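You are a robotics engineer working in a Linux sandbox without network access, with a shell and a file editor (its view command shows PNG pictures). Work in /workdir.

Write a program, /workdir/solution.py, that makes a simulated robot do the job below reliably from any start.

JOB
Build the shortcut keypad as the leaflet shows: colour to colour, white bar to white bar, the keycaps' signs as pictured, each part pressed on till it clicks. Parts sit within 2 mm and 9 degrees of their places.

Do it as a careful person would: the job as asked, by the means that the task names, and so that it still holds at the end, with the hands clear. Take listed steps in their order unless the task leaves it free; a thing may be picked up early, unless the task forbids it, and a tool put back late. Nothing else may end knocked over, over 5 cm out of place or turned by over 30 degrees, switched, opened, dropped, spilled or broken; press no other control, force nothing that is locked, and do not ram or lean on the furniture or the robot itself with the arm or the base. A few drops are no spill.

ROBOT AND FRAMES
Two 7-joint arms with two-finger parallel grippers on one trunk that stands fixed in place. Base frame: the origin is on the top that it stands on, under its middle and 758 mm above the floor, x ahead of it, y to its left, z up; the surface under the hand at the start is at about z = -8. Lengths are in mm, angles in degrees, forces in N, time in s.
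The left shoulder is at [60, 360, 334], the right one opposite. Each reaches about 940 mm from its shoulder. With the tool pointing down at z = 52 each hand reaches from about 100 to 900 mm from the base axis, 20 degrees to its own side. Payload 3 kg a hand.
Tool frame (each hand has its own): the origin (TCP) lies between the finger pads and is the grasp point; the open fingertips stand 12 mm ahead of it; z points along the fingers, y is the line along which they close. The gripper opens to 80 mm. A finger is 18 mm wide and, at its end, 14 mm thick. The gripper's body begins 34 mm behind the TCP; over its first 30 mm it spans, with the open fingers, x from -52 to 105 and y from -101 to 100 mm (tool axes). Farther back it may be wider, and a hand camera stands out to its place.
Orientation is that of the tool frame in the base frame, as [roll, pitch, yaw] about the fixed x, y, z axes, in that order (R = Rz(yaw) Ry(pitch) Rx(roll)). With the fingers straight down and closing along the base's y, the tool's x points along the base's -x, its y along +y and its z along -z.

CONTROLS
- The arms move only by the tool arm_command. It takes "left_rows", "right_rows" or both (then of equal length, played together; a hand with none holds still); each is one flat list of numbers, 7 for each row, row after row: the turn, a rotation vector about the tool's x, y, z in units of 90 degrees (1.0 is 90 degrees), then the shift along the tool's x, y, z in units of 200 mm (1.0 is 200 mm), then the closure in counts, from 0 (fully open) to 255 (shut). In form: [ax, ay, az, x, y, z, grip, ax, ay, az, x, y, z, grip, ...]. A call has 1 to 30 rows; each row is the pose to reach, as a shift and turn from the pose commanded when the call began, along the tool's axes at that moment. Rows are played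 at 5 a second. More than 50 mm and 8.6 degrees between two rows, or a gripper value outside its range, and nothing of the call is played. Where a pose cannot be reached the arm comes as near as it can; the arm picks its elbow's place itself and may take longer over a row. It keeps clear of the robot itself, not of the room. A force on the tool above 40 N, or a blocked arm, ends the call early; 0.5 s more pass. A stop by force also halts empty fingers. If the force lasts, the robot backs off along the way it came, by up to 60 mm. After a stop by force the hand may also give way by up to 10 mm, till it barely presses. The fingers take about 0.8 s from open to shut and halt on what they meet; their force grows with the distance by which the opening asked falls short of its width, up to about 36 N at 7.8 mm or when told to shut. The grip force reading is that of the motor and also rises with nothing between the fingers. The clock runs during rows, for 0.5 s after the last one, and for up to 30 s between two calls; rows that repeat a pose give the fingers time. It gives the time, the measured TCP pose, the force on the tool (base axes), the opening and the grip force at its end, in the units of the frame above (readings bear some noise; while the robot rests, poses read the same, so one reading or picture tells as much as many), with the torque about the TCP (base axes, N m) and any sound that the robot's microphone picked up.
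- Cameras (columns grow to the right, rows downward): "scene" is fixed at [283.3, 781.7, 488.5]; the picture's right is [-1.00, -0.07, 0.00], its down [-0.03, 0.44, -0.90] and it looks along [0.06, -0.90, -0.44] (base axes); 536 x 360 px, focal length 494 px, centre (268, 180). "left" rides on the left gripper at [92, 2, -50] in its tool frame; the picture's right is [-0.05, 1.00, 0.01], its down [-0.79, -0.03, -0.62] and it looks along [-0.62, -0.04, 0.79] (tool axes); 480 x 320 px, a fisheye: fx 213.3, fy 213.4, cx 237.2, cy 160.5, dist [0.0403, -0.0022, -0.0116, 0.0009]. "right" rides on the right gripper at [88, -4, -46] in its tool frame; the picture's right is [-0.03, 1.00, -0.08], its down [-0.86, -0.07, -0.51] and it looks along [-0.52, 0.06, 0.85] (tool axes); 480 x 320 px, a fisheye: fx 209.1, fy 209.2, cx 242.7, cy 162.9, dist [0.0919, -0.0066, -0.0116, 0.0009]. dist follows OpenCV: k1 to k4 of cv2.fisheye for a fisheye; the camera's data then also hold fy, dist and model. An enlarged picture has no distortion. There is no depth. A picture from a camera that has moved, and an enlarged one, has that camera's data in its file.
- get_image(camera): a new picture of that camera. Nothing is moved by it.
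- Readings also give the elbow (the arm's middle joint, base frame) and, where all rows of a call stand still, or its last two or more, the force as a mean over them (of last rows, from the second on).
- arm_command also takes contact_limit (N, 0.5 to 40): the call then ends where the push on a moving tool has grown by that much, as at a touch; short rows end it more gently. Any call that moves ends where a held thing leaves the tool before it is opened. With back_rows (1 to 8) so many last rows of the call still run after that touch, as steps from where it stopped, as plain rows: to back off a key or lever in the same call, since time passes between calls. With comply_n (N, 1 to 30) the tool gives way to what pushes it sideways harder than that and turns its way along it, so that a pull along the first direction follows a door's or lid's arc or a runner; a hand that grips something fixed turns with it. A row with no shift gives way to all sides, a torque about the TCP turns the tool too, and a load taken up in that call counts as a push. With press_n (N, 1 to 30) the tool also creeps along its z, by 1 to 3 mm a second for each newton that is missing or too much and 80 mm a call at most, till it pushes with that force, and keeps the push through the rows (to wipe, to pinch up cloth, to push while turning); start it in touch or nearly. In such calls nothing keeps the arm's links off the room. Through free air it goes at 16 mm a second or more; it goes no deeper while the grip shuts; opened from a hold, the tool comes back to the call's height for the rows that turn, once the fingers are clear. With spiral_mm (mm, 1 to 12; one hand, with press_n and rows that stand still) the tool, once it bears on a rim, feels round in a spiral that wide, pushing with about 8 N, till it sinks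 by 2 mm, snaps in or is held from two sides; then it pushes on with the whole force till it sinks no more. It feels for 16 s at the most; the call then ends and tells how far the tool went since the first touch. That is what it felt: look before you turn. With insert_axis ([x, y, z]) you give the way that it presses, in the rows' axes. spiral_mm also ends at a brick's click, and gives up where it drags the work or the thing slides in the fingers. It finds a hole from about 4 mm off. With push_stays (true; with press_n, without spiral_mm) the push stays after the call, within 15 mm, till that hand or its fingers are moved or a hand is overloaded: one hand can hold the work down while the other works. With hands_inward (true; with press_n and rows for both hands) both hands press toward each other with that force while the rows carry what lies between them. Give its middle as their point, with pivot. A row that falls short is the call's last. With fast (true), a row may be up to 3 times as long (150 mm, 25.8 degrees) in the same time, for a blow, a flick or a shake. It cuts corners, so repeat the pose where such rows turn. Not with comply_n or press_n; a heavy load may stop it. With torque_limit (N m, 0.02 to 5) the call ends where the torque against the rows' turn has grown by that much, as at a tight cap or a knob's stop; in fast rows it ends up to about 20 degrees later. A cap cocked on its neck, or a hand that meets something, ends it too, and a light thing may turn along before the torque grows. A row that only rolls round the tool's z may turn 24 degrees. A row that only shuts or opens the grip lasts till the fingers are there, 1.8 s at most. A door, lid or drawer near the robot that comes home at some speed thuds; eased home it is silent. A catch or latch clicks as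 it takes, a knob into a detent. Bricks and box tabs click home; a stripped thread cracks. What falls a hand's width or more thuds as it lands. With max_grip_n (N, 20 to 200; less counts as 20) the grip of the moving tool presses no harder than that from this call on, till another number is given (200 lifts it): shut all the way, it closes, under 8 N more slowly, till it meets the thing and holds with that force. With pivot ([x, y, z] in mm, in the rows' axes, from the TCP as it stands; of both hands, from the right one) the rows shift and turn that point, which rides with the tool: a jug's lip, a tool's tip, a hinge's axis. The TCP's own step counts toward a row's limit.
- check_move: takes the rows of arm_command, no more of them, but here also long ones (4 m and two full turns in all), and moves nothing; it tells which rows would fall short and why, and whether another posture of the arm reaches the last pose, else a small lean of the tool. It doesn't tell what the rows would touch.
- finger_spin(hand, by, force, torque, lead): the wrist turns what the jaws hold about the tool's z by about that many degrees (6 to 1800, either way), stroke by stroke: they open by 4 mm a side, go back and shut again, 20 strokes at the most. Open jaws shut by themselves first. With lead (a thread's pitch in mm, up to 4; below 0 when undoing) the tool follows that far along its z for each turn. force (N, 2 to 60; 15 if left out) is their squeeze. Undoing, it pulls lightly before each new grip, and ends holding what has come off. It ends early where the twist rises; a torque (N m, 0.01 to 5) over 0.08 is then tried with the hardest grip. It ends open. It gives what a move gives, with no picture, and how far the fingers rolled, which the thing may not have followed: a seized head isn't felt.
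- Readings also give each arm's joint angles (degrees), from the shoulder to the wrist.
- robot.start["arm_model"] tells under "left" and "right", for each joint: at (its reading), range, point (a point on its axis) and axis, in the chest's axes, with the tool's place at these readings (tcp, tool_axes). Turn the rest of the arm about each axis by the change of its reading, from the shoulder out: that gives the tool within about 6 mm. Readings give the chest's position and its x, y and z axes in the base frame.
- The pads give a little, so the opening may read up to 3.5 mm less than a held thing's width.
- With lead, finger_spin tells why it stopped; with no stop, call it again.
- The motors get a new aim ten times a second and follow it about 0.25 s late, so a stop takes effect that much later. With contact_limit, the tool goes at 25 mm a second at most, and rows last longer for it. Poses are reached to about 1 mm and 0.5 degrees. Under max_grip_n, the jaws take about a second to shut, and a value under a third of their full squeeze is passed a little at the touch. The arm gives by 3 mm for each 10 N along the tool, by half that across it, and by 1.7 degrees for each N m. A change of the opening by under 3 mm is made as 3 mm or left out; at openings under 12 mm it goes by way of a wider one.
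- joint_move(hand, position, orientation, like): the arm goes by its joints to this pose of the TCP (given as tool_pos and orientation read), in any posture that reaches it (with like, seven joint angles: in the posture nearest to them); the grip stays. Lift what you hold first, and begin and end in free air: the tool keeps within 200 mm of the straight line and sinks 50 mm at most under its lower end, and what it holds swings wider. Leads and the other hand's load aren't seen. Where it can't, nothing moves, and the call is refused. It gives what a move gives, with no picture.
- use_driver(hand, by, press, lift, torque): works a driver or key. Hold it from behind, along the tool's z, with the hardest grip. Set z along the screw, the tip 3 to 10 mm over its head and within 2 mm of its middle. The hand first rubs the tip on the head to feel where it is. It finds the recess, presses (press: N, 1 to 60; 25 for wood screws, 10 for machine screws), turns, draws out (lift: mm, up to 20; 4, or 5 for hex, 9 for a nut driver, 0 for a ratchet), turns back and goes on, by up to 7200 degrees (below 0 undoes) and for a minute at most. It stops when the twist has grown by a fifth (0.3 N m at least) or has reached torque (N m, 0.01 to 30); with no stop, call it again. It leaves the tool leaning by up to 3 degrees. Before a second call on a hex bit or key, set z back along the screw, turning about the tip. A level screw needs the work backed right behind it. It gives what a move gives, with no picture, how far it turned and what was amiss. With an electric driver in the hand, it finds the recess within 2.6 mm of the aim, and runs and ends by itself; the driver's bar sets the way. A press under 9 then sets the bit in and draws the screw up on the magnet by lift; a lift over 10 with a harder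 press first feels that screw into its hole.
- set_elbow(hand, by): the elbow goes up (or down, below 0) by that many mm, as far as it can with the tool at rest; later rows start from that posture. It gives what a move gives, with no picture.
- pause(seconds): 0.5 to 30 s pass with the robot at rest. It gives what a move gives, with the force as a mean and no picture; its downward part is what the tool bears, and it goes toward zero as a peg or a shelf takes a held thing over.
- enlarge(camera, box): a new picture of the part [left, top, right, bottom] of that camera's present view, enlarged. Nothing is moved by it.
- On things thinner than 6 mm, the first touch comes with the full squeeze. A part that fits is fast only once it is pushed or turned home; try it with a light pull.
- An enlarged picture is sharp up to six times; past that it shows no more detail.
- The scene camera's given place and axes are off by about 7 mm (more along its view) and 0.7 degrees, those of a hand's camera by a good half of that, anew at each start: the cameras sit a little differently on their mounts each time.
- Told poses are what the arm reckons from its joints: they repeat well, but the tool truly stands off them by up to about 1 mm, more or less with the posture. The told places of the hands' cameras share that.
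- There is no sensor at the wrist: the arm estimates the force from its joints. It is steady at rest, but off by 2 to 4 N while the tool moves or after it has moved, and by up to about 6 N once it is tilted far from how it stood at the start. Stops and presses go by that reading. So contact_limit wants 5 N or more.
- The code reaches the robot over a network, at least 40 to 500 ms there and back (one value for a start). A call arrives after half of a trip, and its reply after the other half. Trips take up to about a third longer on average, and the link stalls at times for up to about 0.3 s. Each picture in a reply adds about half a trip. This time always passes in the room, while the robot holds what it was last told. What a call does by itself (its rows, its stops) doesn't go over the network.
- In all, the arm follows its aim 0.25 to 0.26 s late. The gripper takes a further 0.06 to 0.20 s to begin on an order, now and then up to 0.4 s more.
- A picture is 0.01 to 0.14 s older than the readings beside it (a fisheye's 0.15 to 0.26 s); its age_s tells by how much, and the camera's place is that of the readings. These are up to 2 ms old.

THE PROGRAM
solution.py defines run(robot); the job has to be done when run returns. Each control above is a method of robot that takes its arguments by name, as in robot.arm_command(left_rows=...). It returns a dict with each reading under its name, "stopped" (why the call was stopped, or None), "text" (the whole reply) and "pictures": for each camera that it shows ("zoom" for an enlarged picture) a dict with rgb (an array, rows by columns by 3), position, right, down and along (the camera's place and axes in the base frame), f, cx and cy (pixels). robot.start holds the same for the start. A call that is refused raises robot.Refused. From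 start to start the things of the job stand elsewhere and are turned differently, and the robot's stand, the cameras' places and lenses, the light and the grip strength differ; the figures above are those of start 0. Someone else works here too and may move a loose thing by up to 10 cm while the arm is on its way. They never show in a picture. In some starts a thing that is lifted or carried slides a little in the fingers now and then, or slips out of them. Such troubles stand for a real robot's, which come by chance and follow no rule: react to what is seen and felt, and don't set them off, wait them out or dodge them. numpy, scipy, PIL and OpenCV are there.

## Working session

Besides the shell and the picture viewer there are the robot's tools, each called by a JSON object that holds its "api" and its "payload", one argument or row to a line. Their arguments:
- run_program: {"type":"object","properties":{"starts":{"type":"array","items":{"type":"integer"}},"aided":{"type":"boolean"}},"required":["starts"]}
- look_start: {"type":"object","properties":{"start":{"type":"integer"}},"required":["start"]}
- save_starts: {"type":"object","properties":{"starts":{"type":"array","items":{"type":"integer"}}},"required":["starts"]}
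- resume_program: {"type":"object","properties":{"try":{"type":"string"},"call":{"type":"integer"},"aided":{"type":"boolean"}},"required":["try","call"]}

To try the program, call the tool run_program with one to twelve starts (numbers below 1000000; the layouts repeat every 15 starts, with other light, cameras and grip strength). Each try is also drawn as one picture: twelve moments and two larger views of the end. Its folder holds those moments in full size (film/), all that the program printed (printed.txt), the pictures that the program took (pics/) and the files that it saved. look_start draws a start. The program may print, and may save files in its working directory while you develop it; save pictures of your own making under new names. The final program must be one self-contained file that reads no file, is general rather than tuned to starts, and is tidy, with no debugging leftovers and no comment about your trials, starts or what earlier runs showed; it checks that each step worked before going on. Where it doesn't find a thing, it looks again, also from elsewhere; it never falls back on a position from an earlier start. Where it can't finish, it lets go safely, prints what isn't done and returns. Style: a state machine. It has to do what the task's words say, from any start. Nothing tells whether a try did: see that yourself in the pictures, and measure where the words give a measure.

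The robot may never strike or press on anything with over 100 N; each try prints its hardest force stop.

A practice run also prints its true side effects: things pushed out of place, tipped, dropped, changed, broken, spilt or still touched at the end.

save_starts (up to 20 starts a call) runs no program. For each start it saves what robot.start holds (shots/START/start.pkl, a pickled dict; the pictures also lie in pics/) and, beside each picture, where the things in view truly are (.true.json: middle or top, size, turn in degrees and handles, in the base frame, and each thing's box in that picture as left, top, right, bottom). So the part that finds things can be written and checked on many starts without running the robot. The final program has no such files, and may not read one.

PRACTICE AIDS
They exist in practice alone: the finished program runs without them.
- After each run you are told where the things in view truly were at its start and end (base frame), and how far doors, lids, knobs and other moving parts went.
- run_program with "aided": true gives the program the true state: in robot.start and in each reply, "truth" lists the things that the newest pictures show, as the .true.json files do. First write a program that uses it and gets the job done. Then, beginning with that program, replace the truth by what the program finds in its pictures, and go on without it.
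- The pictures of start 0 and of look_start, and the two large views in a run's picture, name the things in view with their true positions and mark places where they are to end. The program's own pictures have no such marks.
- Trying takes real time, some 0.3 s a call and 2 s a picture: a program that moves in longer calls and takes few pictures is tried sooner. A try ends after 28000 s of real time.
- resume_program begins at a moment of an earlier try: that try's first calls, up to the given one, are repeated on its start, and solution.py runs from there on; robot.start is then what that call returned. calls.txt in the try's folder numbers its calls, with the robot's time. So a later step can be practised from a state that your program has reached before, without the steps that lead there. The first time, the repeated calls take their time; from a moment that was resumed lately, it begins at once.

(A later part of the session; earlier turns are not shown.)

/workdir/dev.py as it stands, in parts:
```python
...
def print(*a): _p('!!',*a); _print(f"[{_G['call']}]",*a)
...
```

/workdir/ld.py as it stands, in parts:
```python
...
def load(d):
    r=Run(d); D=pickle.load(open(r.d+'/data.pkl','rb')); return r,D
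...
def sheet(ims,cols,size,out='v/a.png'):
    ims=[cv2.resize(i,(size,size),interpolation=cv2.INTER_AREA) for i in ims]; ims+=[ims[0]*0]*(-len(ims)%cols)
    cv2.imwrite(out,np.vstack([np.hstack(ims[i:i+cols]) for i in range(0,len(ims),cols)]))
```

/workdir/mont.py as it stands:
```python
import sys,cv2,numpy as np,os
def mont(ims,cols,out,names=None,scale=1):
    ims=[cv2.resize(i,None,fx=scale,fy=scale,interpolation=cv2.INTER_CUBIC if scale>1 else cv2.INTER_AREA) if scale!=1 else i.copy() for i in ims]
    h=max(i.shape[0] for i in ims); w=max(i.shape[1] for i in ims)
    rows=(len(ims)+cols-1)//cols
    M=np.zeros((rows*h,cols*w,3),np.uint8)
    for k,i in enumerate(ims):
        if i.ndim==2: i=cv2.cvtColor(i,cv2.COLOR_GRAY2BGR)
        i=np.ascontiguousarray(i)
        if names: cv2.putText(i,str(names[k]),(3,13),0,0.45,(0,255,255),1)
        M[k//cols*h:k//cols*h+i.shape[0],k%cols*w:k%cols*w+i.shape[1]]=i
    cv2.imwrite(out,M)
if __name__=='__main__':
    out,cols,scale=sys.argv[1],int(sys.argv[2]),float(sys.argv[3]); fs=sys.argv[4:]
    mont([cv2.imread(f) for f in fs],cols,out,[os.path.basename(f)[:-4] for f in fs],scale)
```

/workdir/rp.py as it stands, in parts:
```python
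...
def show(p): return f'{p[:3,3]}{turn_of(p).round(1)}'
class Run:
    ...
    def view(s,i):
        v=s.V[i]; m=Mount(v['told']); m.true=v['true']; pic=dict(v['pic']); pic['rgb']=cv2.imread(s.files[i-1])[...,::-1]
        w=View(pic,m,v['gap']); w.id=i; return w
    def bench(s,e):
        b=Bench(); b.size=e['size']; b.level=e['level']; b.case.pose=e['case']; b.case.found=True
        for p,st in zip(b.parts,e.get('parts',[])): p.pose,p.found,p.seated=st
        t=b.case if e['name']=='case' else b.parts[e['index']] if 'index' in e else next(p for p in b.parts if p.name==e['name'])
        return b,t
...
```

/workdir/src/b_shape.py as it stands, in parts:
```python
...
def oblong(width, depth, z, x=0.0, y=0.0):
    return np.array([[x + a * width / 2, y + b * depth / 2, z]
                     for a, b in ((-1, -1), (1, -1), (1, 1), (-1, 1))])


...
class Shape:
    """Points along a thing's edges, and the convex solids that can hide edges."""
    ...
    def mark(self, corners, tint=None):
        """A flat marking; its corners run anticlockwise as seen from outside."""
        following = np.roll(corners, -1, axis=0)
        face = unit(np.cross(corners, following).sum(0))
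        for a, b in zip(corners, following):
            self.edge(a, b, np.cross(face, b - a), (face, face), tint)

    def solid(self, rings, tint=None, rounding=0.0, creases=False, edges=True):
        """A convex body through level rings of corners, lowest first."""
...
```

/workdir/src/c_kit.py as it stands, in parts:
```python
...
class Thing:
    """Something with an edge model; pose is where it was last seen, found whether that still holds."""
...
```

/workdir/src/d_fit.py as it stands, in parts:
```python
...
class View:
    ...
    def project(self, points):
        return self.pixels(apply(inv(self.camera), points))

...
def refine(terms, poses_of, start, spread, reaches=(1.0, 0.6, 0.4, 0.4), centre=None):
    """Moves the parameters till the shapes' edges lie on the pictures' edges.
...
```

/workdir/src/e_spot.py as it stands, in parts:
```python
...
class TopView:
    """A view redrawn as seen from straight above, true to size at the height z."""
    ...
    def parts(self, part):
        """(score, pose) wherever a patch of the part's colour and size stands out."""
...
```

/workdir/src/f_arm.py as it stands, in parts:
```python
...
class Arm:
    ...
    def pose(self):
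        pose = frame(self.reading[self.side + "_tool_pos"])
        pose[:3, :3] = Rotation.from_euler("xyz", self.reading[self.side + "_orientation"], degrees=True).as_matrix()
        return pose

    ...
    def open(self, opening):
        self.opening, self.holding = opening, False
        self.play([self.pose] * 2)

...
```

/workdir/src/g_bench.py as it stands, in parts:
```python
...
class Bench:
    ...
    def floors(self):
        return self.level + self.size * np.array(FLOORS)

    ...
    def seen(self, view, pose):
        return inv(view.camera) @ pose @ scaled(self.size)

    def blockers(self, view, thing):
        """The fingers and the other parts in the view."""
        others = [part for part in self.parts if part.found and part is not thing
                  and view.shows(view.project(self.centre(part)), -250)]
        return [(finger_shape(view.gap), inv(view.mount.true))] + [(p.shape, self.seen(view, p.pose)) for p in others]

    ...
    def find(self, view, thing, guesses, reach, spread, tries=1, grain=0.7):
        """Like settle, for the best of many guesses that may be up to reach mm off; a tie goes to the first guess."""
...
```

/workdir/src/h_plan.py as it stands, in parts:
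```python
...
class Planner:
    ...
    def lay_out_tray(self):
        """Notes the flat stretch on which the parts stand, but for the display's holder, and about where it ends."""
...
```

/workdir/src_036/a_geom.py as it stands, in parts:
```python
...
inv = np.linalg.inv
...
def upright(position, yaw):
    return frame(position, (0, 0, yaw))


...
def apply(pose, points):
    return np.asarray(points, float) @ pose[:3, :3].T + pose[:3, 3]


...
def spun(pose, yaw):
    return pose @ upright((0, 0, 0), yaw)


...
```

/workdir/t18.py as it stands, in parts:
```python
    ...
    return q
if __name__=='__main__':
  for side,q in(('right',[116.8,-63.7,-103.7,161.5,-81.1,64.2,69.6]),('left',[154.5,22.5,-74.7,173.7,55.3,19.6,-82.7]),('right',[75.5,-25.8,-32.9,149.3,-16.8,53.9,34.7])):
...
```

```bash
cd /workdir && sed -n 261,520p src/i_job.py; cat dev.py x6.py
```

```text
    def touch(self):
        """Feels the height of the case's top, which the pictures don't tell well."""
        arm, bench = self.arm, self.bench
        spots = bench.points(bench.case.pose, [(x, -18, CASE_TOP[0, 2]) for x in (-15, 15, 45)]) + (0, 0, FINGERTIP)
        goal = min((tool_pose(spot, heading) for spot in spots for heading in range(0, 360, 30)),
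                   key=lambda tool: self.planner.reach_cost(arm, tool))
        self.attempt = [Mishap(arm, goal, 40, 6)]
        arm.open(0)
        self.move(raised(goal, 10))
        unloaded = arm.force[2]
        for _ in range(12):
            before = arm.pose[2, 3]
            arm.rise(-2, step=0.4)
            if arm.force[2] > unloaded + 3 and arm.pose[2, 3] > before - 0.7:
                bench.correct_height(arm.mount, arm.pose[2, 3] - goal[2, 3])
                bench.touched = True
                self.lift()
                return self.choose
        bench.case.found = False
        raise Trouble("the case's top was not felt")

    def slide_case(self):
        """Draws the case to where all its seats can be reached; if something is in the way, aslant the next time."""
        arm, bench, plan = self.arm, self.bench, self.plan
        shift = apply(upright((0, 0, 1), SLIDES[self.slides]), self.planner.case_shift())
        self.slides += 1
        arm.opening = opening = self.planner.finger_room(plan.part, bench.seat(plan.part), plan.grasp)[0]
        self.move(at_height(bench.seat(plan.part) @ plan.grasp, bench.level + HEADROOM + FINGERTIP))
        goal = raised(bench.seat(plan.part) @ plan.grasp, -5 * (not plan.part.seated))
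        if arm.rise(goal[2, 3] - arm.pose[2, 3], contact_limit=TOUCH):
            raise Trouble("the way down to the case is blocked")
        arm.open(0)
        start = arm.pose
        arm.play(arm.path(frame(shift) @ start, frame(shift) @ start, step=4), contact_limit=12)
        bench.place_case(frame((*(arm.pose - start)[:2, 3], 0)) @ bench.case.pose)
        bench.case.found = False
        arm.open(opening)
        self.lift()
        return self.choose

    def survey(self):
        """Looks from above for the parts whose places aren't known, from another side each time; at last for all anew."""
        bench, sightings = self.bench, []
        anew = self.surveys >= 6 or not len(self.planner.tray)
        lost = [part for part in bench.parts if not part.seated and (anew or not part.found)]
        bench.share_out(lost, sightings)
        for _ in range(3):
            wanted = [part for part in lost if not part.found]
            if not wanted or lost[0].found and not anew:
                break
            centre = np.r_[wanted[0].expected[:2], bench.level]
            self.overlook(centre, 380, (0, 35, -35)[self.surveys % 3], 28)
            sightings += self.spot_parts(wanted, self.arm.look(disc(170 + 30 * (self.surveys % 4), bench.level, *centre[:2])))
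            bench.share_out(lost, sightings)
            self.surveys += 1
        if not len(self.planner.tray):
            if sum(part.found for part in bench.parts) < 10:
                bench.share_out(lost, [])
                raise Trouble("most parts are not in view")
            self.planner.lay_out_tray()
        return self.choose

    def change_arm(self):
        self.overlook(self.bench.hub(), 380, 0, 28)
        self.use(self.plan.arm)
        self.overlook(self.bench.hub(), 380, 0, 28)
        return self.choose

    def approach(self):
        """Measures the part from above and again from right over it."""
        arm, bench, part, grasp = self.arm, self.bench, self.plan.part, self.plan.grasp
        self.held, self.probes, self.pushes = inv(grasp), 0, 0
        self.attempt = [Mishap(arm, part.pose @ grasp, 6, 6), Mishap(arm, part.pose @ grasp, 180, 1)]
        self.loosen()
        arm.opening, planned = self.planner.finger_room(part, part.pose, grasp)[0], part.pose
        for far in (True, False):
            goal = at_height(part.pose @ grasp, bench.level + HEADROOM + FINGERTIP)
            if not far:
                self.move(goal)
            elif not self.view_from(raised(goal, 50) @ frame((-ahead, 0, 0)) for ahead in (50, 25, 0)):
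                self.move(goal)
            view = self.close_up(part, 22 if far else 4)
            pose, agreement = bench.find_loose(view, part, part.pose, 18 if far else 3)
            if agreement < SURE:
                bench.give_up_place(part)
                raise Trouble(f"the {part.name} is not where it was")
            part.pose, part.expected = pose, pose[:3, 3]
            if not alike(pose, planned, 5, 12):
                return self.choose
        if alike(pose, bench.seat(part), 15, 180):
            bench.track_case(self.case_view(), 10)
        return self.grip if bench.stand_off(view, part, pose) is None else self.check

    def grip(self):
        arm, part, grasp = self.arm, self.plan.part, self.plan.grasp
        goal, opening = part.pose @ grasp, arm.opening
        if not self.route(self.goal()):
            self.attempt = [Mishap(arm, self.goal(), 6, 6), Mishap(arm, goal, 6, 2)]
            raise Trouble(f"the {part.name} can't be carried there with this grasp")
        self.attempt = [Mishap(arm, goal, 6, 3), Mishap(arm, self.goal(), 20, 1.5)]
        arm.centre(goal, 0.6)
        arm.rise(goal[2, 3] - arm.pose[2, 3], contact_limit=TOUCH)
        if arm.pose[2, 3] > goal[2, 3] + 1.5:
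            self.attempt = [Mishap(arm, spun(goal, turn), 26, 4) for turn in (0, 180)]
            raise Trouble(f"the way down to the {part.name} is blocked")
        arm.grip(self.planner.width(part, grasp))
        if not arm.holding:
            arm.open(opening)
            raise Trouble(f"the fingers missed the {part.name}")
        self.held = self.gripped = inv(arm.pose) @ part.pose
        self.lift()
        return self.carry if self.plan.rest is None else self.set_down

    def carry(self):
        """Takes the part high over its seat and makes sure of it and of the case."""
        arm, part = self.arm, self.plan.part
        self.move(raised(self.goal(), HEADROOM - part.seat[2]))
        if not arm.holding:
            raise Trouble(f"the {part.name} has left the fingers")
        part.pose = arm.pose @ self.held
        self.bench.track_case(self.case_view(), 6)
        self.track_held()
        if not alike(self.held, inv(self.plan.grasp), 7, 20):
            raise Trouble(f"the {part.name} has slid too far")
        return self.align

    def align(self):
        """Lines the part up just over its seat; after a miss, a little nearer or farther, which pictures tell least."""
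        arm, part = self.arm, self.plan.part
        for _ in range(3):
            goal = raised(self.goal(), part.travel + 1.6)
            arm.go(at_height(goal, max(arm.pose[2, 3], goal[2, 3])), goal, step=10)
            part.pose = arm.pose @ self.held
            self.bench.track_case(self.case_view(), 3)
            self.track_held()
            if alike(raised(self.goal(), part.travel + 1.6), arm.pose, 1.5, 2):
                aim = frame((self.goal() @ self.held - part.pose)[:3, 3]) @ arm.pose
                arm.centre(aim @ frame((NUDGES[self.probes], 0, 0)), 0.25)
                return self.insert
        raise Trouble(f"the {part.name} does not stay in line")

    def insert(self):
        """Lowers the part lightly into its seat; the last try feels round for the way in."""
        arm, part = self.arm, self.plan.part
        seated, arm.clicked = self.goal()[2, 3], False
        self.probes += 1
        last = self.probes == len(NUDGES)
        arm.rise(seated + part.travel - 4 - arm.pose[2, 3])
        if last and arm.pose[2, 3] > seated + part.entry:
            arm.feel()
        if arm.clicked or arm.pose[2, 3] < seated + part.entry:
            return self.press
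        arm.ease()
        arm.rise(2)
        if last or not arm.holding:
            raise Trouble(f"the {part.name} does not go in")
        return self.align

    def press(self):
        """Presses the part on, with the hardest grip where its shape bears that."""
        arm = self.arm
        if self.plan.part.kind != "keycap":
            arm.opening = 0
        arm.press(24, self.goal()[2, 3] - 1.2)
        arm.ease()
        self.let_go()
        return self.check

    def check(self):
        """Sees whether the part sits."""
        bench, part = self.bench, self.plan.part
        part.pose, part.expected = bench.seat(part), bench.seat(part)[:3, 3]
        bench.track_case(self.case_view(), 8)
        view = self.close_up(part, 7)
        fits = [bench.settle(view, part, raised(bench.seat(part), height), (2, 2, 2, 0.1, 0.1, 3), (0.7, 0.5, 0.4, 0.4))
                for height in np.arange(0, part.travel, 0.8)]
        pose, agreement = max(fits, key=lambda fit: fit[1])
        height = bench.stand_off(view, part, pose)
        if agreement < (0.9 if self.arm.clicked else 1.2) * SURE or height is None:
            raise Trouble(f"the {part.name} is not seen on its seat")
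        part.pose = raised(bench.seat(part), height)
        if height > (0.9 if self.arm.clicked else 0.5 if self.pushes else -9):
            return self.push
        part.seated, part.pose = True, bench.seat(part)
        self.rounds = self.surveys = 0
        self.planner.mishaps, self.attempt, bench.decoys = [], [], []
        return self.choose

    def push(self):
        """Presses on the part's top with the shut fingers."""
        arm, bench, part = self.arm, self.bench, self.plan.part
        self.pushes += 1
        if self.pushes > 3:
            raise Trouble(f"the {part.name} does not click")
        top = bench.points(at_height(bench.seat(part), part.pose[2, 3]), (0, 0, part.shape.table[:, 2].max()))
        tips = apply(arm.pose, [(np.clip(-40 * arm.pose[2, 0], -7.5, 7.5), side, FINGERTIP) for side in (4, -4)])
        goal = min((frame(top - tip) @ arm.pose for tip in tips), key=lambda tool: self.planner.reach_cost(arm, tool))
        arm.opening = 0
        arm.go(arm.pose, raised(goal, 8))
        arm.open(0)
        arm.clicked = False
        arm.rise(-10)
        arm.press(34, arm.pose[2, 3] - part.travel)
        arm.ease()
        self.lift()
        arm.open(30)
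        return self.check

    def set_down(self):
        """Leaves the held part at the plan's resting place."""
        arm, goal = self.arm, self.goal()
        self.attempt = [Mishap(arm, goal, 20, 4)]
        self.move(raised(goal, 16))
        arm.rise(-16.3, contact_limit=TOUCH)
        if arm.pose[2, 3] > goal[2, 3] + 5:
            raise Trouble(f"something lies under the {self.plan.part.name}")
        self.let_go()
        return self.choose

    def recover(self):
        """Gets the hand clear and empty."""
        arm, plan = self.arm, self.plan
        if self.bench.case.pose is None:
            return self.park
        self.planner.mishaps, self.attempt = self.planner.mishaps + self.attempt, []
        self.lift()
        if arm.holding:
            if not self.bench.case.found and self.rounds < PATIENCE / 2:
                return self.find_case
            self.plan = self.planner.resting(arm, plan.part, inv(self.held), self.planner.free_spots(plan.part))
            return self.set_down
        if self.gripped is not None:
            plan.part.expected, plan.part.found, self.gripped = arm.pose[:3, 3], False, None
        return self.choose

    def finish(self):
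        """Lets go of anything held and takes the hand well clear."""
        arm = self.arm
        if arm.holding:
            arm.rise(self.bench.level - 20 - arm.pose[2, 3], contact_limit=TOUCH)
            arm.open(arm.gap + 8)
        arm.rise(max(self.bench.level + 110 - arm.pose[2, 3], 0), step=20)
        if self.bench.case.pose is not None:
            self.overlook(self.bench.hub(), 380, 0, 28)


def run(robot):
    Job(robot).run()


# ======== development tail
import time as _time, pickle as _pickle, sys as _sys
np.set_printoptions(precision=2,suppress=True,linewidth=200)
_G=dict(n=0,pic=0,call=0,log=[],state='',clock=0,t0=_time.time(),brief=[])
_LOG=open('log.txt','w')
def _p(*a): _LOG.write(' '.join(str(x) for x in a)+'\n'); _LOG.flush()
_print=print
def print(*a): _p('!!',*a); _print(f"[{_G['call']}]",*a)
def _show(p): return f'{p[:3,3]}{turn_of(p).round(1)}'
def _overlay(view,shape,pose,blockers,tag):
    im=cv2.convertScaleAbs(view.rgb[...,::-1].copy(),alpha=min(2.5,100/view.rgb.mean()))
    o=Outline(view,shape,pose,blockers); o.snap(max(2,.4*o.px_per_mm))
    e=abs(((o.pixels-o.targets)*o.normals).sum(1))
    for u,f,k in zip(o.pixels,o.found,e): cv2.circle(im,(int(u[0]*16),int(u[1]*16)),20 if o.px_per_mm>4 else 10,(0,255,0) if f and k<max(.7,.17*o.px_per_mm) else (255,0,255),-1,cv2.LINE_AA,4)
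    cv2.imwrite(f"o{view.id:03d}_{_G['state']}_{tag.replace(' ','_')}.jpg",im)
def _wrap(cls,name):
    def deco(f):
        old=getattr(cls,name)
        def new(self,*a,**k): return f(old,self,*a,**k)
        new.__name__=name; setattr(cls,name,new)
    return deco
@_wrap(View,'__init__')
def _(old,self,picture,*a):
    old(self,picture,*a); _G['pic']+=1; self.id=_G['pic']
    _G.setdefault('views',{})[self.id]=dict(pic={k:v for k,v in picture.items() if k!='rgb'},gap=self.gap,told=self.mount.told,true=self.mount.true)
def _rec(self,view,thing,guess,r,what):
    _p(f'   {what} v{view.id} {thing.name} q={r[1]:.2f}',_show(r[0]),'d',_show(inv(guess)@r[0]),f'hue {self.flaws(view,thing,r[0]):.2f} tilt {tilt_of(r[0]):.0f} under {self.underside(thing,r[0])-self.level:.1f}' if thing is not self.case else '')
    _G['log'].append(dict(state=_G['state'],view=view.id,name=thing.name,pose=r[0],q=r[1],size=self.size,level=self.level,case=self.case.pose,guess=guess,index=self.parts.index(thing) if thing in self.parts else -1,parts=[(p.pose,p.found,p.seated) for p in self.parts]))
    if _G['state']!='survey': _overlay(view,thing.shape,self.seen(view,r[0]),self.blockers(view,thing),thing.name)
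@_wrap(Bench,'find')
def _(old,self,view,thing,guesses,*a,**k):
    _G['in']=_G.get('in',0)+1
    try: r=old(self,view,thing,guesses,*a,**k)
    finally: _G['in']-=1
    if not _G['in']: _rec(self,view,thing,guesses[0],r,'find')
    return r
@_wrap(Bench,'settle')
def _(old,self,view,thing,guess,*a,**k):
    r=old(self,view,thing,guess,*a,**k)
    if not _G.get('in'): _rec(self,view,thing,guess,r,'settle')
    return r
@_wrap(Bench,'stand_off')
def _(old,self,*a):
    r=old(self,*a); _p('   STAND',a[1].name,r and round(r,2),_show(inv(self.seat(a[1]))@a[2])) if _G['state']!='approach' or r is not None else 0; return r
@_wrap(Arm,'centre')
def _(old,self,goal,tol):
    n=_G['call']; e0=(self.pose-goal)[:2,3]; old(self,goal,tol); _p('   CENTRE',tol,goal[:3,3],'calls',_G['call']-n,'first',e0,'left',(self.pose-goal)[:2,3])
@_wrap(Bench,'correct_height')
def _(old,self,m,e): old(self,m,e); _p('   TOUCH',round(e,2),round(self.level,2))
@_wrap(Bench,'calibrate')
def _(old,self,mount,s):
    old(self,mount,s); _p('   CAL',len(s),_show(inv(mount.told)@mount.true),self.size,self.level)
for _n in('find_held','find_loose'):
    @_wrap(Bench,_n)
    def _(old,self,view,part,x,*a,_n=_n,**k):
        g=view.tool@x if _n=='find_held' else x; _G['in']=_G.get('in',0)+1
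        try: r=old(self,view,part,x,*a,**k)
        finally: _G['in']-=1
        _rec(self,view,part,g,r,_n); return r
for _n in 'park choose scout map_room find_case calibrate survey prepare approach grip carry align press check push set_down recover finish touch examine insert change_arm slide_case release'.split():
    if hasattr(Job,_n):
        @_wrap(Job,_n)
        def _(old,self,_n=_n):
            _G['state']=_n; pl=self.plan
            if _n!='choose': _p(f"== {_n} call {_G['call']} t={_G['clock']:.0f} real={_time.time()-_G['t0']:.0f} {self.arm.side} {pl.part.name if pl else ''}")
            if _n=='approach':
                t=pl.part.pose@pl.grasp
                _p(f'   PLAN cost {pl.cost:.1f} {pl.arm.side} yaw {pl.yaw} rest {None if pl.rest is None else _show(pl.rest)} grasp {wrap(yaw_of(pl.grasp@DOWN),90):.0f}/{np.degrees(np.arcsin(pl.grasp[2,0])):.0f} twist {pl.arm.twist(t):.0f} radius {pl.arm.radius(t[:3,3]):.0f} hand {self.planner.hand_room(t):.0f} fingers',np.array(self.planner.finger_room(pl.part,pl.part.pose,pl.grasp)))
            if _n in('push','set_down','find_case','survey','calibrate','examine'): _G['brief'].append(_n+(':'+pl.part.name if pl and _n in('push','set_down') else ''))
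            r=old(self)
            if _n=='map_room': np.save('room.npy',self.bench.room)
            if _n=='survey':
                for p in self.bench.parts: _p('   PART',p.name,p.found,_show(p.pose))
            return r
class _Spy:
    def __init__(s,robot): s._r=robot; s.start=robot.start; s.Refused=robot.Refused
    def __getattr__(s,n):
        def f(**k):
            _G['call']+=1; r=getattr(s._r,n)(**k); _G['clock']=r.get('clock',_G['clock'])
            if n=='arm_command':
                side='left' if 'left_rows' in k else 'right'; o={a:b for a,b in k.items() if 'rows' not in a and a!='insert_axis'}
                extra=[l[:110] for l in r['text'].split('\n') if not l.startswith(('left','right','chest','clock','stops so','head pan'))]
                _p(f"      #{_G['call']} {len(k[side+'_rows'])//7}r",o or '',r[side+'_tool_pos'],'F',r[side+'_wrist_force'],'gap',r[side+'_finger_gap'],extra or '',np.rint(r[side+'_joint angles']).astype(int) if len(k[side+'_rows'])>34 and _G['state'] in('approach','carry','set_down') else '')
            elif n in('set_elbow','joint_move'): _p(f"      #{_G['call']} {n}",np.rint(r[k['hand']+'_joint angles']).astype(int),r[k['hand']+'_elbow'],r['stopped'] or '')
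            elif n=='check_move' and 'short' in r['text']: _p('      check:',r['text'][:200])
            return r
        return f
def run(robot):
    try: Job(_Spy(robot)).run()
    finally:
        _pickle.dump(dict(log=_G['log'],views=_G.get('views')),open('fits.pkl','wb')); _print(_G['brief'],'pics',_G['pic'],'real',round(_time.time()-_G['t0']))
PATIENCE=22
_D=dict(done=set(),rng=None)
@_wrap(Job,'carry')
def _(old,self):
    b,arm,part=self.bench,self.arm,self.plan.part; i=b.parts.index(part)
    if _D['rng'] is None: _D['rng']=np.random.default_rng(int(abs(b.case.pose[0,3])*100))
    rng=_D['rng']
    if i in _D['done'] or rng.random()>(.5 if 0<i<13 else .6): _D['done'].add(i); return old(self)
    _D['done'].add(i)
    place=arm.pose[:3,3]+rng.uniform(0.1,1)*(self.goal()-arm.pose)[:3,3]
    goal=tool_pose((*place[:2],b.level+62),yaw_of(arm.pose@DOWN),rng.uniform(25,62))
    if not self.route(goal): return old(self)
    self.move(goal); arm.open(arm.gap+12); arm.play([arm.pose]*3); arm.go(tool_pose(goal[:3,3],yaw_of(goal@DOWN)),slack=20)
    _G['brief'].append('DROP '+part.name)
    raise Trouble('dropped '+part.name)
@_wrap(Job,'finish')
def _(old,self):
    part=next((p for p in self.bench.parts if not p.seated),None)
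    if part is None or self.arm.holding: return old(self)
    print('GAVE UP',part.name); self.rounds=self.surveys=0; self.planner.mishaps=[]
    for p in self.bench.parts:
        if p is part or part.kind=='switch' and p.colour==part.colour: p.seated=True; p.found=False
    return self.choose
_old_getattr=_Spy.__getattr__
def _ga(s,n):
    f=_old_getattr(s,n)
    def g(**k):
        r=f(**k)
        if r.get('truth'): _D['truth']=r['truth']
        return r
    return g
_Spy.__getattr__=_ga
_rec0=_rec
def _rec(self,view,thing,guess,r,what):
    _rec0(self,view,thing,guess,r,what)
    c=[t for t in _D.get('truth',[]) if t['name'].replace('key switch','switch').replace('volume ','')==thing.name]
    if c:
        m=self.points(r[0],thing.middle); t=min(c,key=lambda t:norm(m-t['centre'])); _p('      TRUTH tilt',t['tilt'],'err',(m-t['centre']).round(1))
```

```bash
cd /workdir && cat rp.py ld.py lg.sh sm.sh && cat t28.py && ls runs | tail -30 && python - <<'E'
import json,glob,cv2,numpy as np
for s in list(range(0,30,2)):
    T={}
    for f in glob.glob(f'shots/{s}/pics/*.true.json')+glob.glob(f'shots/{s}/*.true.json'):
        d=json.load(open(f)); d=d if isinstance(d,list) else d.get('things',d)
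        for t in d: T[t['name'],tuple(t.get('centre',t.get('top',[0])))]=t
    if s==0: print([k[0] for k in T])
    B=[t for k,t in T.items() if 'board' in k[0] or 'tray' in k[0]]
    P=np.float32([t['centre'][:2] for k,t in T.items() if any(w in k[0] for w in('switch','keycap','knob'))])
    if B and len(P)>12: print(s,len(P),B[0].get('centre'),B[0]['size'],B[0]['yaw'],np.round(np.hstack(cv2.minAreaRect(P))))
E
```

```text
import glob,pickle,time,sys
for _f in sorted(glob.glob('src/[a-h]_*.py')): exec(open(_f).read())
from mont import mont
np.set_printoptions(precision=2,suppress=True,linewidth=200)
def show(p): return f'{p[:3,3]}{turn_of(p).round(1)}'
class Run:
    def __init__(s,d):
        s.d=glob.glob('runs/'+d+'*')[0]; D=pickle.load(open(s.d+'/fits.pkl','rb')); s.log=D['log']; s.V=D['views']; s.files=sorted(glob.glob(s.d+'/pics/*_zoom.png'),key=lambda f:int(f.split('/')[-1].split('_')[0]))
        s.files=s.files[-len(s.V):]
    def view(s,i):
        v=s.V[i]; m=Mount(v['told']); m.true=v['true']; pic=dict(v['pic']); pic['rgb']=cv2.imread(s.files[i-1])[...,::-1]
        w=View(pic,m,v['gap']); w.id=i; return w
    def bench(s,e):
        b=Bench(); b.size=e['size']; b.level=e['level']; b.case.pose=e['case']; b.case.found=True
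        for p,st in zip(b.parts,e.get('parts',[])): p.pose,p.found,p.seated=st
        t=b.case if e['name']=='case' else b.parts[e['index']] if 'index' in e else next(p for p in b.parts if p.name==e['name'])
        return b,t
def overlay(view,shape,pose,blockers=(),text=None):
    im=cv2.convertScaleAbs(view.rgb[...,::-1].copy(),alpha=min(2.5,100/view.rgb.mean()))
    o=Outline(view,shape,pose,blockers); o.snap(max(2,.4*o.px_per_mm))
    e=abs(((o.pixels-o.targets)*o.normals).sum(1))
    for u,f,k in zip(o.pixels,o.found,e): cv2.circle(im,(int(u[0]*16),int(u[1]*16)),20 if o.px_per_mm>4 else 10,(0,255,0) if f and k<max(.7,.17*o.px_per_mm) else (255,0,255),-1,cv2.LINE_AA,4)
    if text: cv2.putText(im,text,(3,14),0,.5,(0,255,255),1)
    return im
exec(open('rp.py').read())
def pname(n): return n.replace('key switch','switch').replace('volume ','')
def load(d):
    r=Run(d); D=pickle.load(open(r.d+'/data.pkl','rb')); return r,D
def mkbench(D):
    b=Bench(); b.size=D['size']; b.level=D['level']; b.case.pose=D['case']; b.case.found=True; b.paints=D['paints']; return b
def target(r,e):
    v=r.view(e['view']); c=[t for t in e['truth'] if t['name']==e['name']]
    return v,min(c,key=lambda t:norm(v.project(np.array(t['centre'],float))-v.size/2)) if c else None
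RUNS=['039_start%d'%s for s in (16,17,20,22,23)]
def sheet(ims,cols,size,out='v/a.png'):
    ims=[cv2.resize(i,(size,size),interpolation=cv2.INTER_AREA) for i in ims]; ims+=[ims[0]*0]*(-len(ims)%cols)
    cv2.imwrite(out,np.vstack([np.hstack(ims[i:i+cols]) for i in range(0,len(ims),cols)]))
#!/bin/bash
# lg.sh run from to [width] : log lines between call numbers (runs of check lines cut to two)
awk -v a=$2 -v b=$3 '{ if (match($0,/^ +#[0-9]+/)) {s=substr($0,RSTART,RLENGTH); sub(/ +#/,"",s); n=s+0} else if ($1=="==") n=$4+0; if ($1=="check:") k++; else {if (k>2 && n>=a && n<=b) print " ... " k " checks"; k=0}; if (n>=a && n<=b && k<=2) print }' runs/$1*/log.txt | sed -e 's/  */ /g' -e 's/check: .*(row /check (row /' -e 's/ (1 is at the shoulder)//' -e 's/ F \[[^]]*, \([^],]*\)\]/ Fz \1/' | cut -c1-${4:-170}
#!/bin/bash
# one-line-ish summary per run folder
for d in "$@"; do echo "--- $d"; grep -hE "CAL|TOUCH" $d/log.txt | sed -e 's/  */ /g' | cut -c1-70 | tr '\n' ' '; echo
echo -n " cost:"; grep PLAN $d/log.txt | awk '{printf " %s",$3}'; echo
echo -n " stand:"; grep STAND $d/log.txt | sed -e 's/\[.*//' | awk '{printf " %s",$NF}'; echo " | spirals $(grep -c spiral_mm $d/log.txt) snaps $(grep -c 'heard: snap' $d/log.txt) short $(grep -c 'check:' $d/log.txt)"
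grep -hE "passed its limit|left the tool|thud" $d/log.txt | sed -e 's/  */ /g' | cut -c1-190 | head -5
done
exec(open('ld.py').read())
def work(d):
    r,D=load(d); out={}; groups=[]
    for e in D['data']:
        if e['kind']=='top': groups.append([e])
        elif e['kind']=='survey': groups[-1].append(e)
    for g in groups:
        b=mkbench(D); tv=r.view(g[0]['view']); top=TopView(tv,b.level+12); views=[r.view(e['view']) for e in g[1:]]
        T={(t['name'],tuple(t['centre'])):t for e in g for t in e['truth']}.values()
        for t in T:
            c=np.array(t['centre'],float)
            if 'case' in t['name'] or c[2]<-30 or any(0<norm(np.array(o["centre"])-c)<23 for o in T) or not tv.shows(tv.project(c),10): continue
            p=next((p for p in b.parts if p.name==pname(t['name'])),None)
            if p is None or t['tilt']<8 and c[2]>b.level: continue
            at=tv.on_level(tv.project(c),b.level+12); p.expected=c+(40,0,0)
            sp=sorted([(s-b.doubt(p,q[:3,3]),q[:3,3]) for s,q in top.parts(p) if all(o is t or "case" in o["name"] or norm(tv.on_level(tv.project(np.array(o["centre"])),b.level+12)-q[:3,3])>10 for o in T)],key=lambda s:-s[0])
            k=next((k for k,s in enumerate(sp) if norm(s[1]-at)<p.extent[0]/2+3),None)
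            key=(d[-2:],p.name,t['tilt'],'desk' if c[2]<b.level else 'top')
            if k is None: out.setdefault(key,[]).append('  --- none ---      '); continue
            v=max(views,key=lambda v:min(v.project(c).min(),(v.size-v.project(c)).min()))
            pose,q=b.find_loose(v,p,frame((*sp[k][1][:2],b.floors()[0])),p.extent[0]/2+2)
            out.setdefault(key,[]).append(f"#{k} s{sp[k][0]:.2f} q{q:.2f} t{tilt_of(pose):3.0f} ")
    return out
from multiprocessing import Pool
cv2.setNumThreads(1)
for o in Pool(2).map(work,RUNS):
    for k,v in o.items(): print(f'{str(k):42s}','|'.join(v))
031_start59
032_start54
033_start54
034_start46
035_start45
036_start45
036_start54
036_start61
036_start71
036_start72
036_start74
037_start74
038_start60
038_start63
038_start69
038_start74
038_start76
038_start89
039_start16
039_start17
039_start20
039_start22
039_start23
040_start16
040_start17
040_start18
040_start20
040_start22
040_start23
041_start23
['keypad case', 'red key switch', 'red keycap', 'green key switch', 'green keycap', 'yellow key switch', 'yellow keycap', 'blue key switch', 'blue keycap', 'orange key switch', 'orange keycap', 'purple key switch', 'purple keycap', 'volume knob', 'volume knob', 'display']
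```

```bash
cd /workdir && cat > t32.py <<'E'
exec(open('ld.py').read())
ims=[]
for d in ['040_start16','040_start18','040_start22','038_start60','038_start63','038_start69']:
    r=Run(d); e=next(e for e in r.log if e['state']=='approach'); b,t=r.bench(e)
    s=next(e for e in r.log if e['state']=='survey'); v=r.view(s['view']-1)
    P=Planner(b,[]); P.lay_out_tray()
    im=cv2.convertScaleAbs(v.rgb[...,::-1].copy(),alpha=min(2.5,110/v.rgb.mean()))
    for u in v.project(P.board_rim+(0,0,3)): cv2.circle(im,(int(u[0]),int(u[1])),1,(0,0,255),-1)
    ims.append(im)
sheet(ims,3,480)
E
python t32.py
```

```text
(no output)
```

View /workdir/v/a.png

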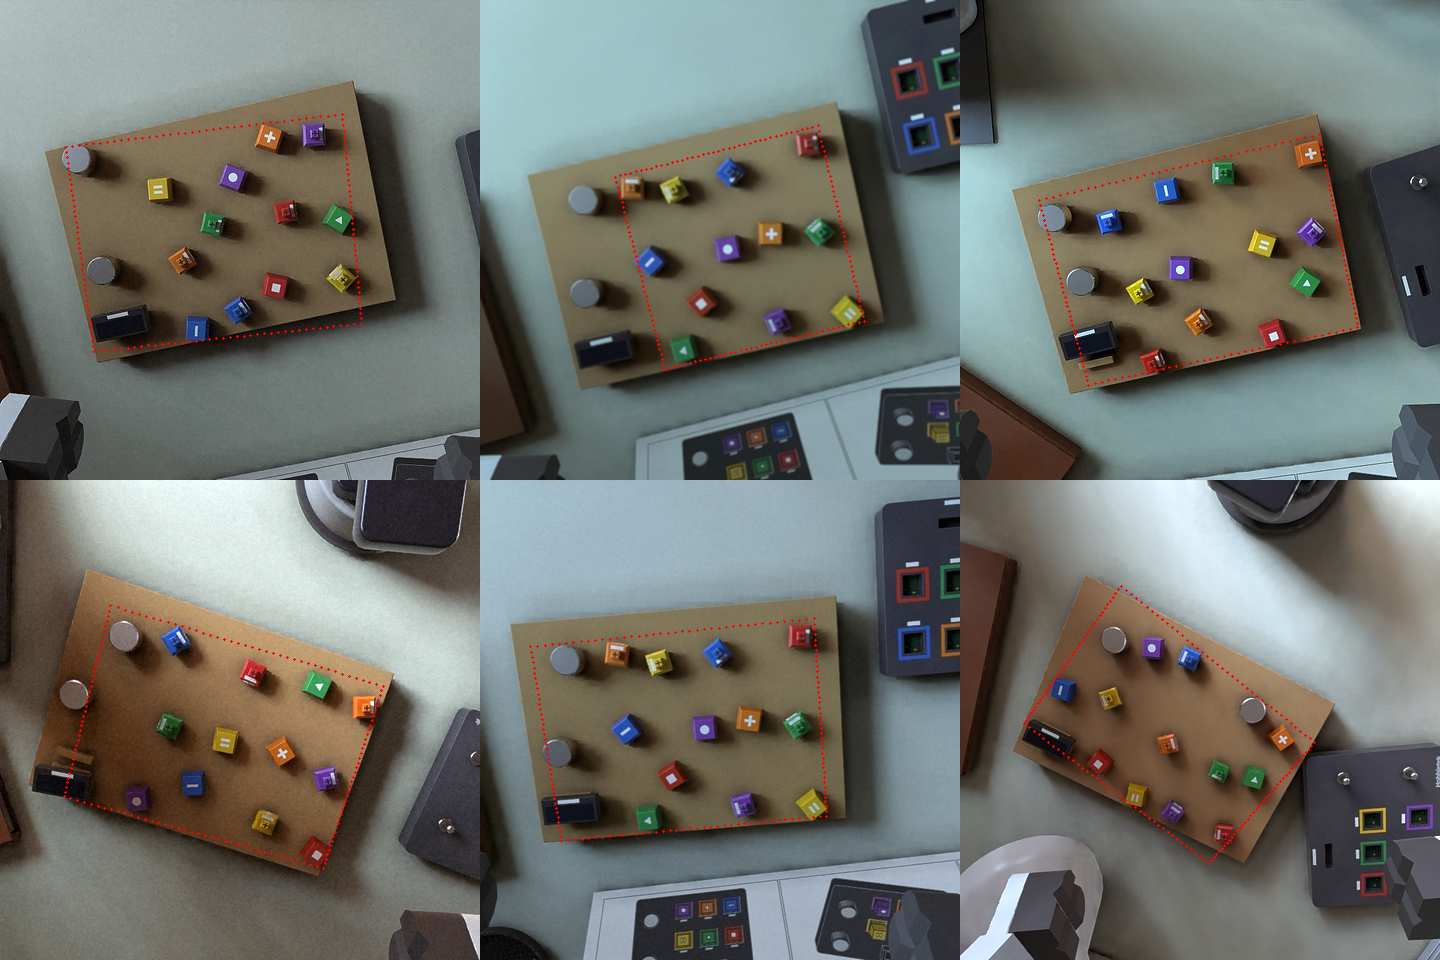

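```bash
cd /workdir && cat > t32.py <<'E'
exec(open('ld.py').read())
ims=[]
for d in ['040_start16','040_start17','040_start20','040_start23','040_start22','038_start60','038_start63','038_start69','038_start76','038_start89','036_start45','036_start71']:
    r=Run(d); e=next(e for e in r.log if e['state']=='approach'); b,t=r.bench(e)
    s=next(e for e in r.log if e['state']=='survey'); v=r.view(s['view']-1)
    places=np.array([p.pose[:2,3] for p in b.parts if p.found])
    m,(l,w),yaw=cv2.minAreaRect(np.float32(places)); yaw+=90*(l<w)
    g=upright((*m,b.floors()[0]),yaw); res=[]
    for L,W in((L,W) for L in range(205,245,6) for W in range(140,180,6)):
        sh=Shape(5); sh.solid([oblong(L,W,-24),oblong(L,W,0)],edges=False); sh.mark(oblong(L,W,0)); T=Thing('board',sh); T.round=False
        p,q=b.find(v,T,[spun(g,y) for y in range(-12,13,2)],24,(20,20,.1,.1,.1,5),grain=2.5); res.append((q,L,W,p))
    q,L,W,p=max(res,key=lambda x:x[0])
    sh=Shape(5); sh.solid([oblong(L,W,-24),oblong(L,W,0)],edges=False); sh.mark(oblong(L,W,0))
    x,(q,)=refine([(v,sh,b.blockers(v,None))],lambda x:[b.seen(v,p@upright((x[0],x[1],0),x[2]))@np.diag([1+x[3]/L,1+x[4]/W,1,1])],np.zeros(5),[20]*5,(4,2,1,.5))
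    print(d,round(b.size,3),round(q,2),round(L+x[3],1),round(W+x[4],1),'abs',round((L+x[3])*b.size,1),round((W+x[4])*b.size,1),show(inv(g)@p),apply(inv(p),b.parts[0].pose[:3,3]))
E
python t32.py; grep -E "PART knob|^== survey" runs/040_start18/log.txt | head -8
```

```text
040_start16 0.989 0.86 209.8 163.8 abs 207.6 162.0 [15.06  8.38 -0.06][0. 0. 6.] [-97.97 -54.16  -3.81]
040_start17 0.979 0.97 230.5 163.7 abs 225.6 160.3 [-8.81  4.56 -0.04][0.  0.  0.3] [-85.49 -53.62  -3.77]
040_start20 1.014 0.85 211.2 164.0 abs 214.2 166.3 [6.83 2.51 0.01][ 0.   0.  -2.5] [-109.61  -41.73   -0.02]
040_start23 0.973 0.87 235.4 164.2 abs 229.0 159.7 [1.72 5.56 0.04][-0.   0.  -1.1] [-82.9  -52.75  -0.09]
040_start22 0.988 0.8 223.0 163.3 abs 220.4 161.4 [-3.91  5.49 -0.05][0.  0.  0.6] [-89.53 -40.19   0.06]
038_start60 1.009 0.83 235.4 163.9 abs 237.6 165.5 [-8.12  6.38  0.  ][ 0.   0.  -2.2] [-87.49 -69.24   0.23]
038_start63 1.004 0.86 203.1 163.7 abs 204.0 164.4 [14.01  7.07 -0.06][ 0.1 -0.  -0.7] [-101.38  -54.39   -1.1 ]
038_start69 1.021 0.82 206.1 163.6 abs 210.6 167.1 [12.82  6.54 -0.05][0.1 0.  9.1] [-102.66  -54.84    0.72]
038_start76 0.994 0.88 210.9 163.6 abs 209.6 162.6 [14.75  8.37 -0.07][0. 0. 6.] [-98.81 -53.97  -5.05]
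038_start89 1.017 0.82 215.0 163.6 abs 218.6 166.3 [ 6.82 -1.37 -0.04][0. 0. 4.] [-96.31 -55.38  -1.47]
036_start45 1.011 0.86 204.6 163.6 abs 206.9 165.5 [ 9.25  5.13 -0.07][ 0.   0.  -1.5] [-102.42  -68.98    0.42]
036_start71 0.956 0.97 230.9 163.2 abs 220.9 156.1 [-5.    2.95 -0.04][0.1 0.  5.7] [-81.03 -32.53   0.52]
== survey call 67 t=85 real=93 right 
   PART knob True [ 405.77 -479.82   31.98][180.  -0.  -0.]
   PART knob True [ 339.68 -475.14   34.45][180.  -0.  -0.]
== survey call 196 t=207 real=251 left display
   PART knob True [ 405.77 -479.82   31.98][180.  -0.  -0.]
   PART knob True [ 339.68 -475.14   34.45][180.  -0.  -0.]
== survey call 212 t=257 real=337 left display
   PART knob True [ 405.77 -479.82   31.98][180.  -0.  -0.]
```

```bash
cd /workdir && awk '/== survey call 67/,/PART knob/' runs/040_start18/log.txt | grep -E -A1 "knob" | sed -e 's/  */ /g' | cut -c1-150 | head -40; grep PART runs/040_start18/log.txt | head -3
```

```text
 find_loose v18 knob q=0.45 [ 339.68 -475.14 34.45][180. -0. -0.] d [ 1.5 4.76 18.12][180. -0. -0.] hue 0.00 tilt 180 under 6.1
 TRUTH tilt 0 err [0.7 0.9 2.6]
 find_loose v15 knob q=0.40 [ 328.68 -362.62 18.62][ 0. 0. -0.] d [-1.5 5.28 2.29][ 0. 0. -0.] hue 0.00 tilt 0 under 5.9
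 TRUTH tilt 0 err [-10.3 113.4 2.4]
 find_loose v17 knob q=0.43 [ 405.77 -479.82 31.98][180. -0. -0.] d [-0.41 4.08 15.65][180. -0. -0.] hue 0.00 tilt 180 under 3.6
 TRUTH tilt 0 err [0.8 0.2 0.2]
 find_loose v15 knob q=0.26 [ 385.11 -431.51 16.33][0. 0. 0.] d [-5.06 -7.61 0. ][0. 0. 0.] hue 0.00 tilt 0 under 3.6
 TRUTH tilt 0 err [-19.9 48.5 0.2]
 find_loose v17 knob q=0.24 [ 451.07 -461.27 31.97][ 0. 180. -0.] d [-1.11 -1.37 15.64][ 0. 180. -0.] hue 0.00 tilt 180 under 3.6
 TRUTH tilt 0 err [46.1 18.7 0.2]
 find_loose v17 knob q=0.21 [ 450.44 -483.59 16.33][0. 0. 0.] d [ 2.26 -1.69 0. ][0. 0. 0.] hue 0.00 tilt 0 under 3.6
 TRUTH tilt 0 err [45.4 -3.6 0.2]
 find_loose v15 knob q=0.25 [ 380.6 -377.07 16.33][ 0. 0. -0.] d [-3.57 0.83 0. ][ 0. 0. -0.] hue 0.00 tilt 0 under 3.6
 TRUTH tilt 0 err [-24.4 102.9 0.2]
 find_loose v19 knob q=0.27 [ 437.63 -333.75 16.33][0. 0. 0.] d [-2.55 10.15 0. ][0. 0. 0.] hue 0.00 tilt 0 under 3.6
 TRUTH tilt 0 err [ 32.6 146.2 0.2]
 find_loose v18 knob q=0.45 [ 339.68 -475.14 34.45][180. -0. -0.] d [ 1.5 4.76 18.12][180. -0. -0.] hue 0.00 tilt 180 under 6.1
 TRUTH tilt 0 err [0.7 0.9 2.6]
 find_loose v15 knob q=0.40 [ 328.68 -362.62 18.62][ 0. 0. -0.] d [-1.5 5.28 2.29][ 0. 0. -0.] hue 0.00 tilt 0 under 5.9
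 TRUTH tilt 0 err [-10.3 113.4 2.4]
 find_loose v17 knob q=0.43 [ 405.77 -479.82 31.98][180. -0. -0.] d [-0.41 4.08 15.65][180. -0. -0.] hue 0.00 tilt 180 under 3.6
 TRUTH tilt 0 err [0.8 0.2 0.2]
 find_loose v15 knob q=0.26 [ 385.11 -431.51 16.33][0. 0. 0.] d [-5.06 -7.61 0. ][0. 0. 0.] hue 0.00 tilt 0 under 3.6
 TRUTH tilt 0 err [-19.9 48.5 0.2]
 find_loose v17 knob q=0.24 [ 451.07 -461.27 31.97][ 0. 180. -0.] d [-1.11 -1.37 15.64][ 0. 180. -0.] hue 0.00 tilt 180 under 3.6
 TRUTH tilt 0 err [46.1 18.7 0.2]
 find_loose v17 knob q=0.21 [ 450.44 -483.59 16.33][0. 0. 0.] d [ 2.26 -1.69 0. ][0. 0. 0.] hue 0.00 tilt 0 under 3.6
 TRUTH tilt 0 err [45.4 -3.6 0.2]
 find_loose v15 knob q=0.25 [ 380.6 -377.07 16.33][ 0. 0. -0.] d [-3.57 0.83 0. ][ 0. 0. -0.] hue 0.00 tilt 0 under 3.6
 TRUTH tilt 0 err [-24.4 102.9 0.2]
 find_loose v19 knob q=0.27 [ 437.63 -333.75 16.33][0. 0. 0.] d [-2.55 10.15 0. ][0. 0. 0.] hue 0.00 tilt 0 under 3.6
 TRUTH tilt 0 err [ 32.6 146.2 0.2]
--
 PART knob True [ 405.77 -479.82 31.98][180. -0. -0.]
   PART display True [ 449.32 -471.44    9.46][ 0.   0.  99.7]
   PART yellow switch True [ 336.3  -411.04   22.88][  -0.   -0. -158.]
   PART green switch True [ 372.01 -309.67   16.33][  0.    0.  129.6]
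```

```bash
cd /workdir && cat > t33.py <<'E'
exec(open('ld.py').read())
# overviews of surveys: a view with no fit logged, followed by survey fits
def overviews(r):
    used={e['view'] for e in r.log}; out=[]
    for k,e in enumerate(r.log):
        if e['state']=='survey' and e['view']-1 not in used and (not out or out[-1][0]!=e['view']-1): out.append((e['view']-1,e))
    return out
if __name__=='__main__':
    ims=[]
    for d,lo,name in(('040_start18',60,'yellow switch'),('040_start22',134,'yellow keycap')):
        r=Run(d); O=[(i,e) for i,e in overviews(r) if i>=lo and e['name']==name]; print([i for i,e in O])
        for i,e in O[:2]:
            b,t=r.bench(e); v=r.view(i); top=TopView(v,b.level+12)
            im=cv2.convertScaleAbs(v.rgb[...,::-1].copy(),alpha=min(2.5,110/v.rgb.mean()))
            for s,p in top.parts(t):
                u=v.project(p[:3,3]).astype(int); cv2.circle(im,tuple(u),2,(0,0,255),-1); cv2.putText(im,f'{s:.2f}'[1:],tuple(u+5),0,.4,(0,0,255),1)
            ims.append(im)
    sheet(ims,2,600)
E
python t33.py
```

```text
[64, 68, 74, 78, 82, 87, 92, 96, 107, 111, 116, 127, 131, 136, 145, 156, 160, 168, 178, 188, 199, 204, 209, 220, 224, 228, 237, 247, 250, 257, 266, 277, 289, 293, 298, 309, 312, 317, 326, 337]
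[137, 139, 144, 152, 158, 160, 166, 175, 178, 183, 190, 198, 206, 211, 217, 225, 231, 233, 241, 247, 254, 259, 267, 275, 283, 289, 291, 299, 306, 308, 316, 324, 332, 337, 343, 351, 359, 364, 366, 374, 380, 382, 389, 395, 398, 403, 410, 418, 426, 428, 430, 438, 445, 447, 454, 462]
```

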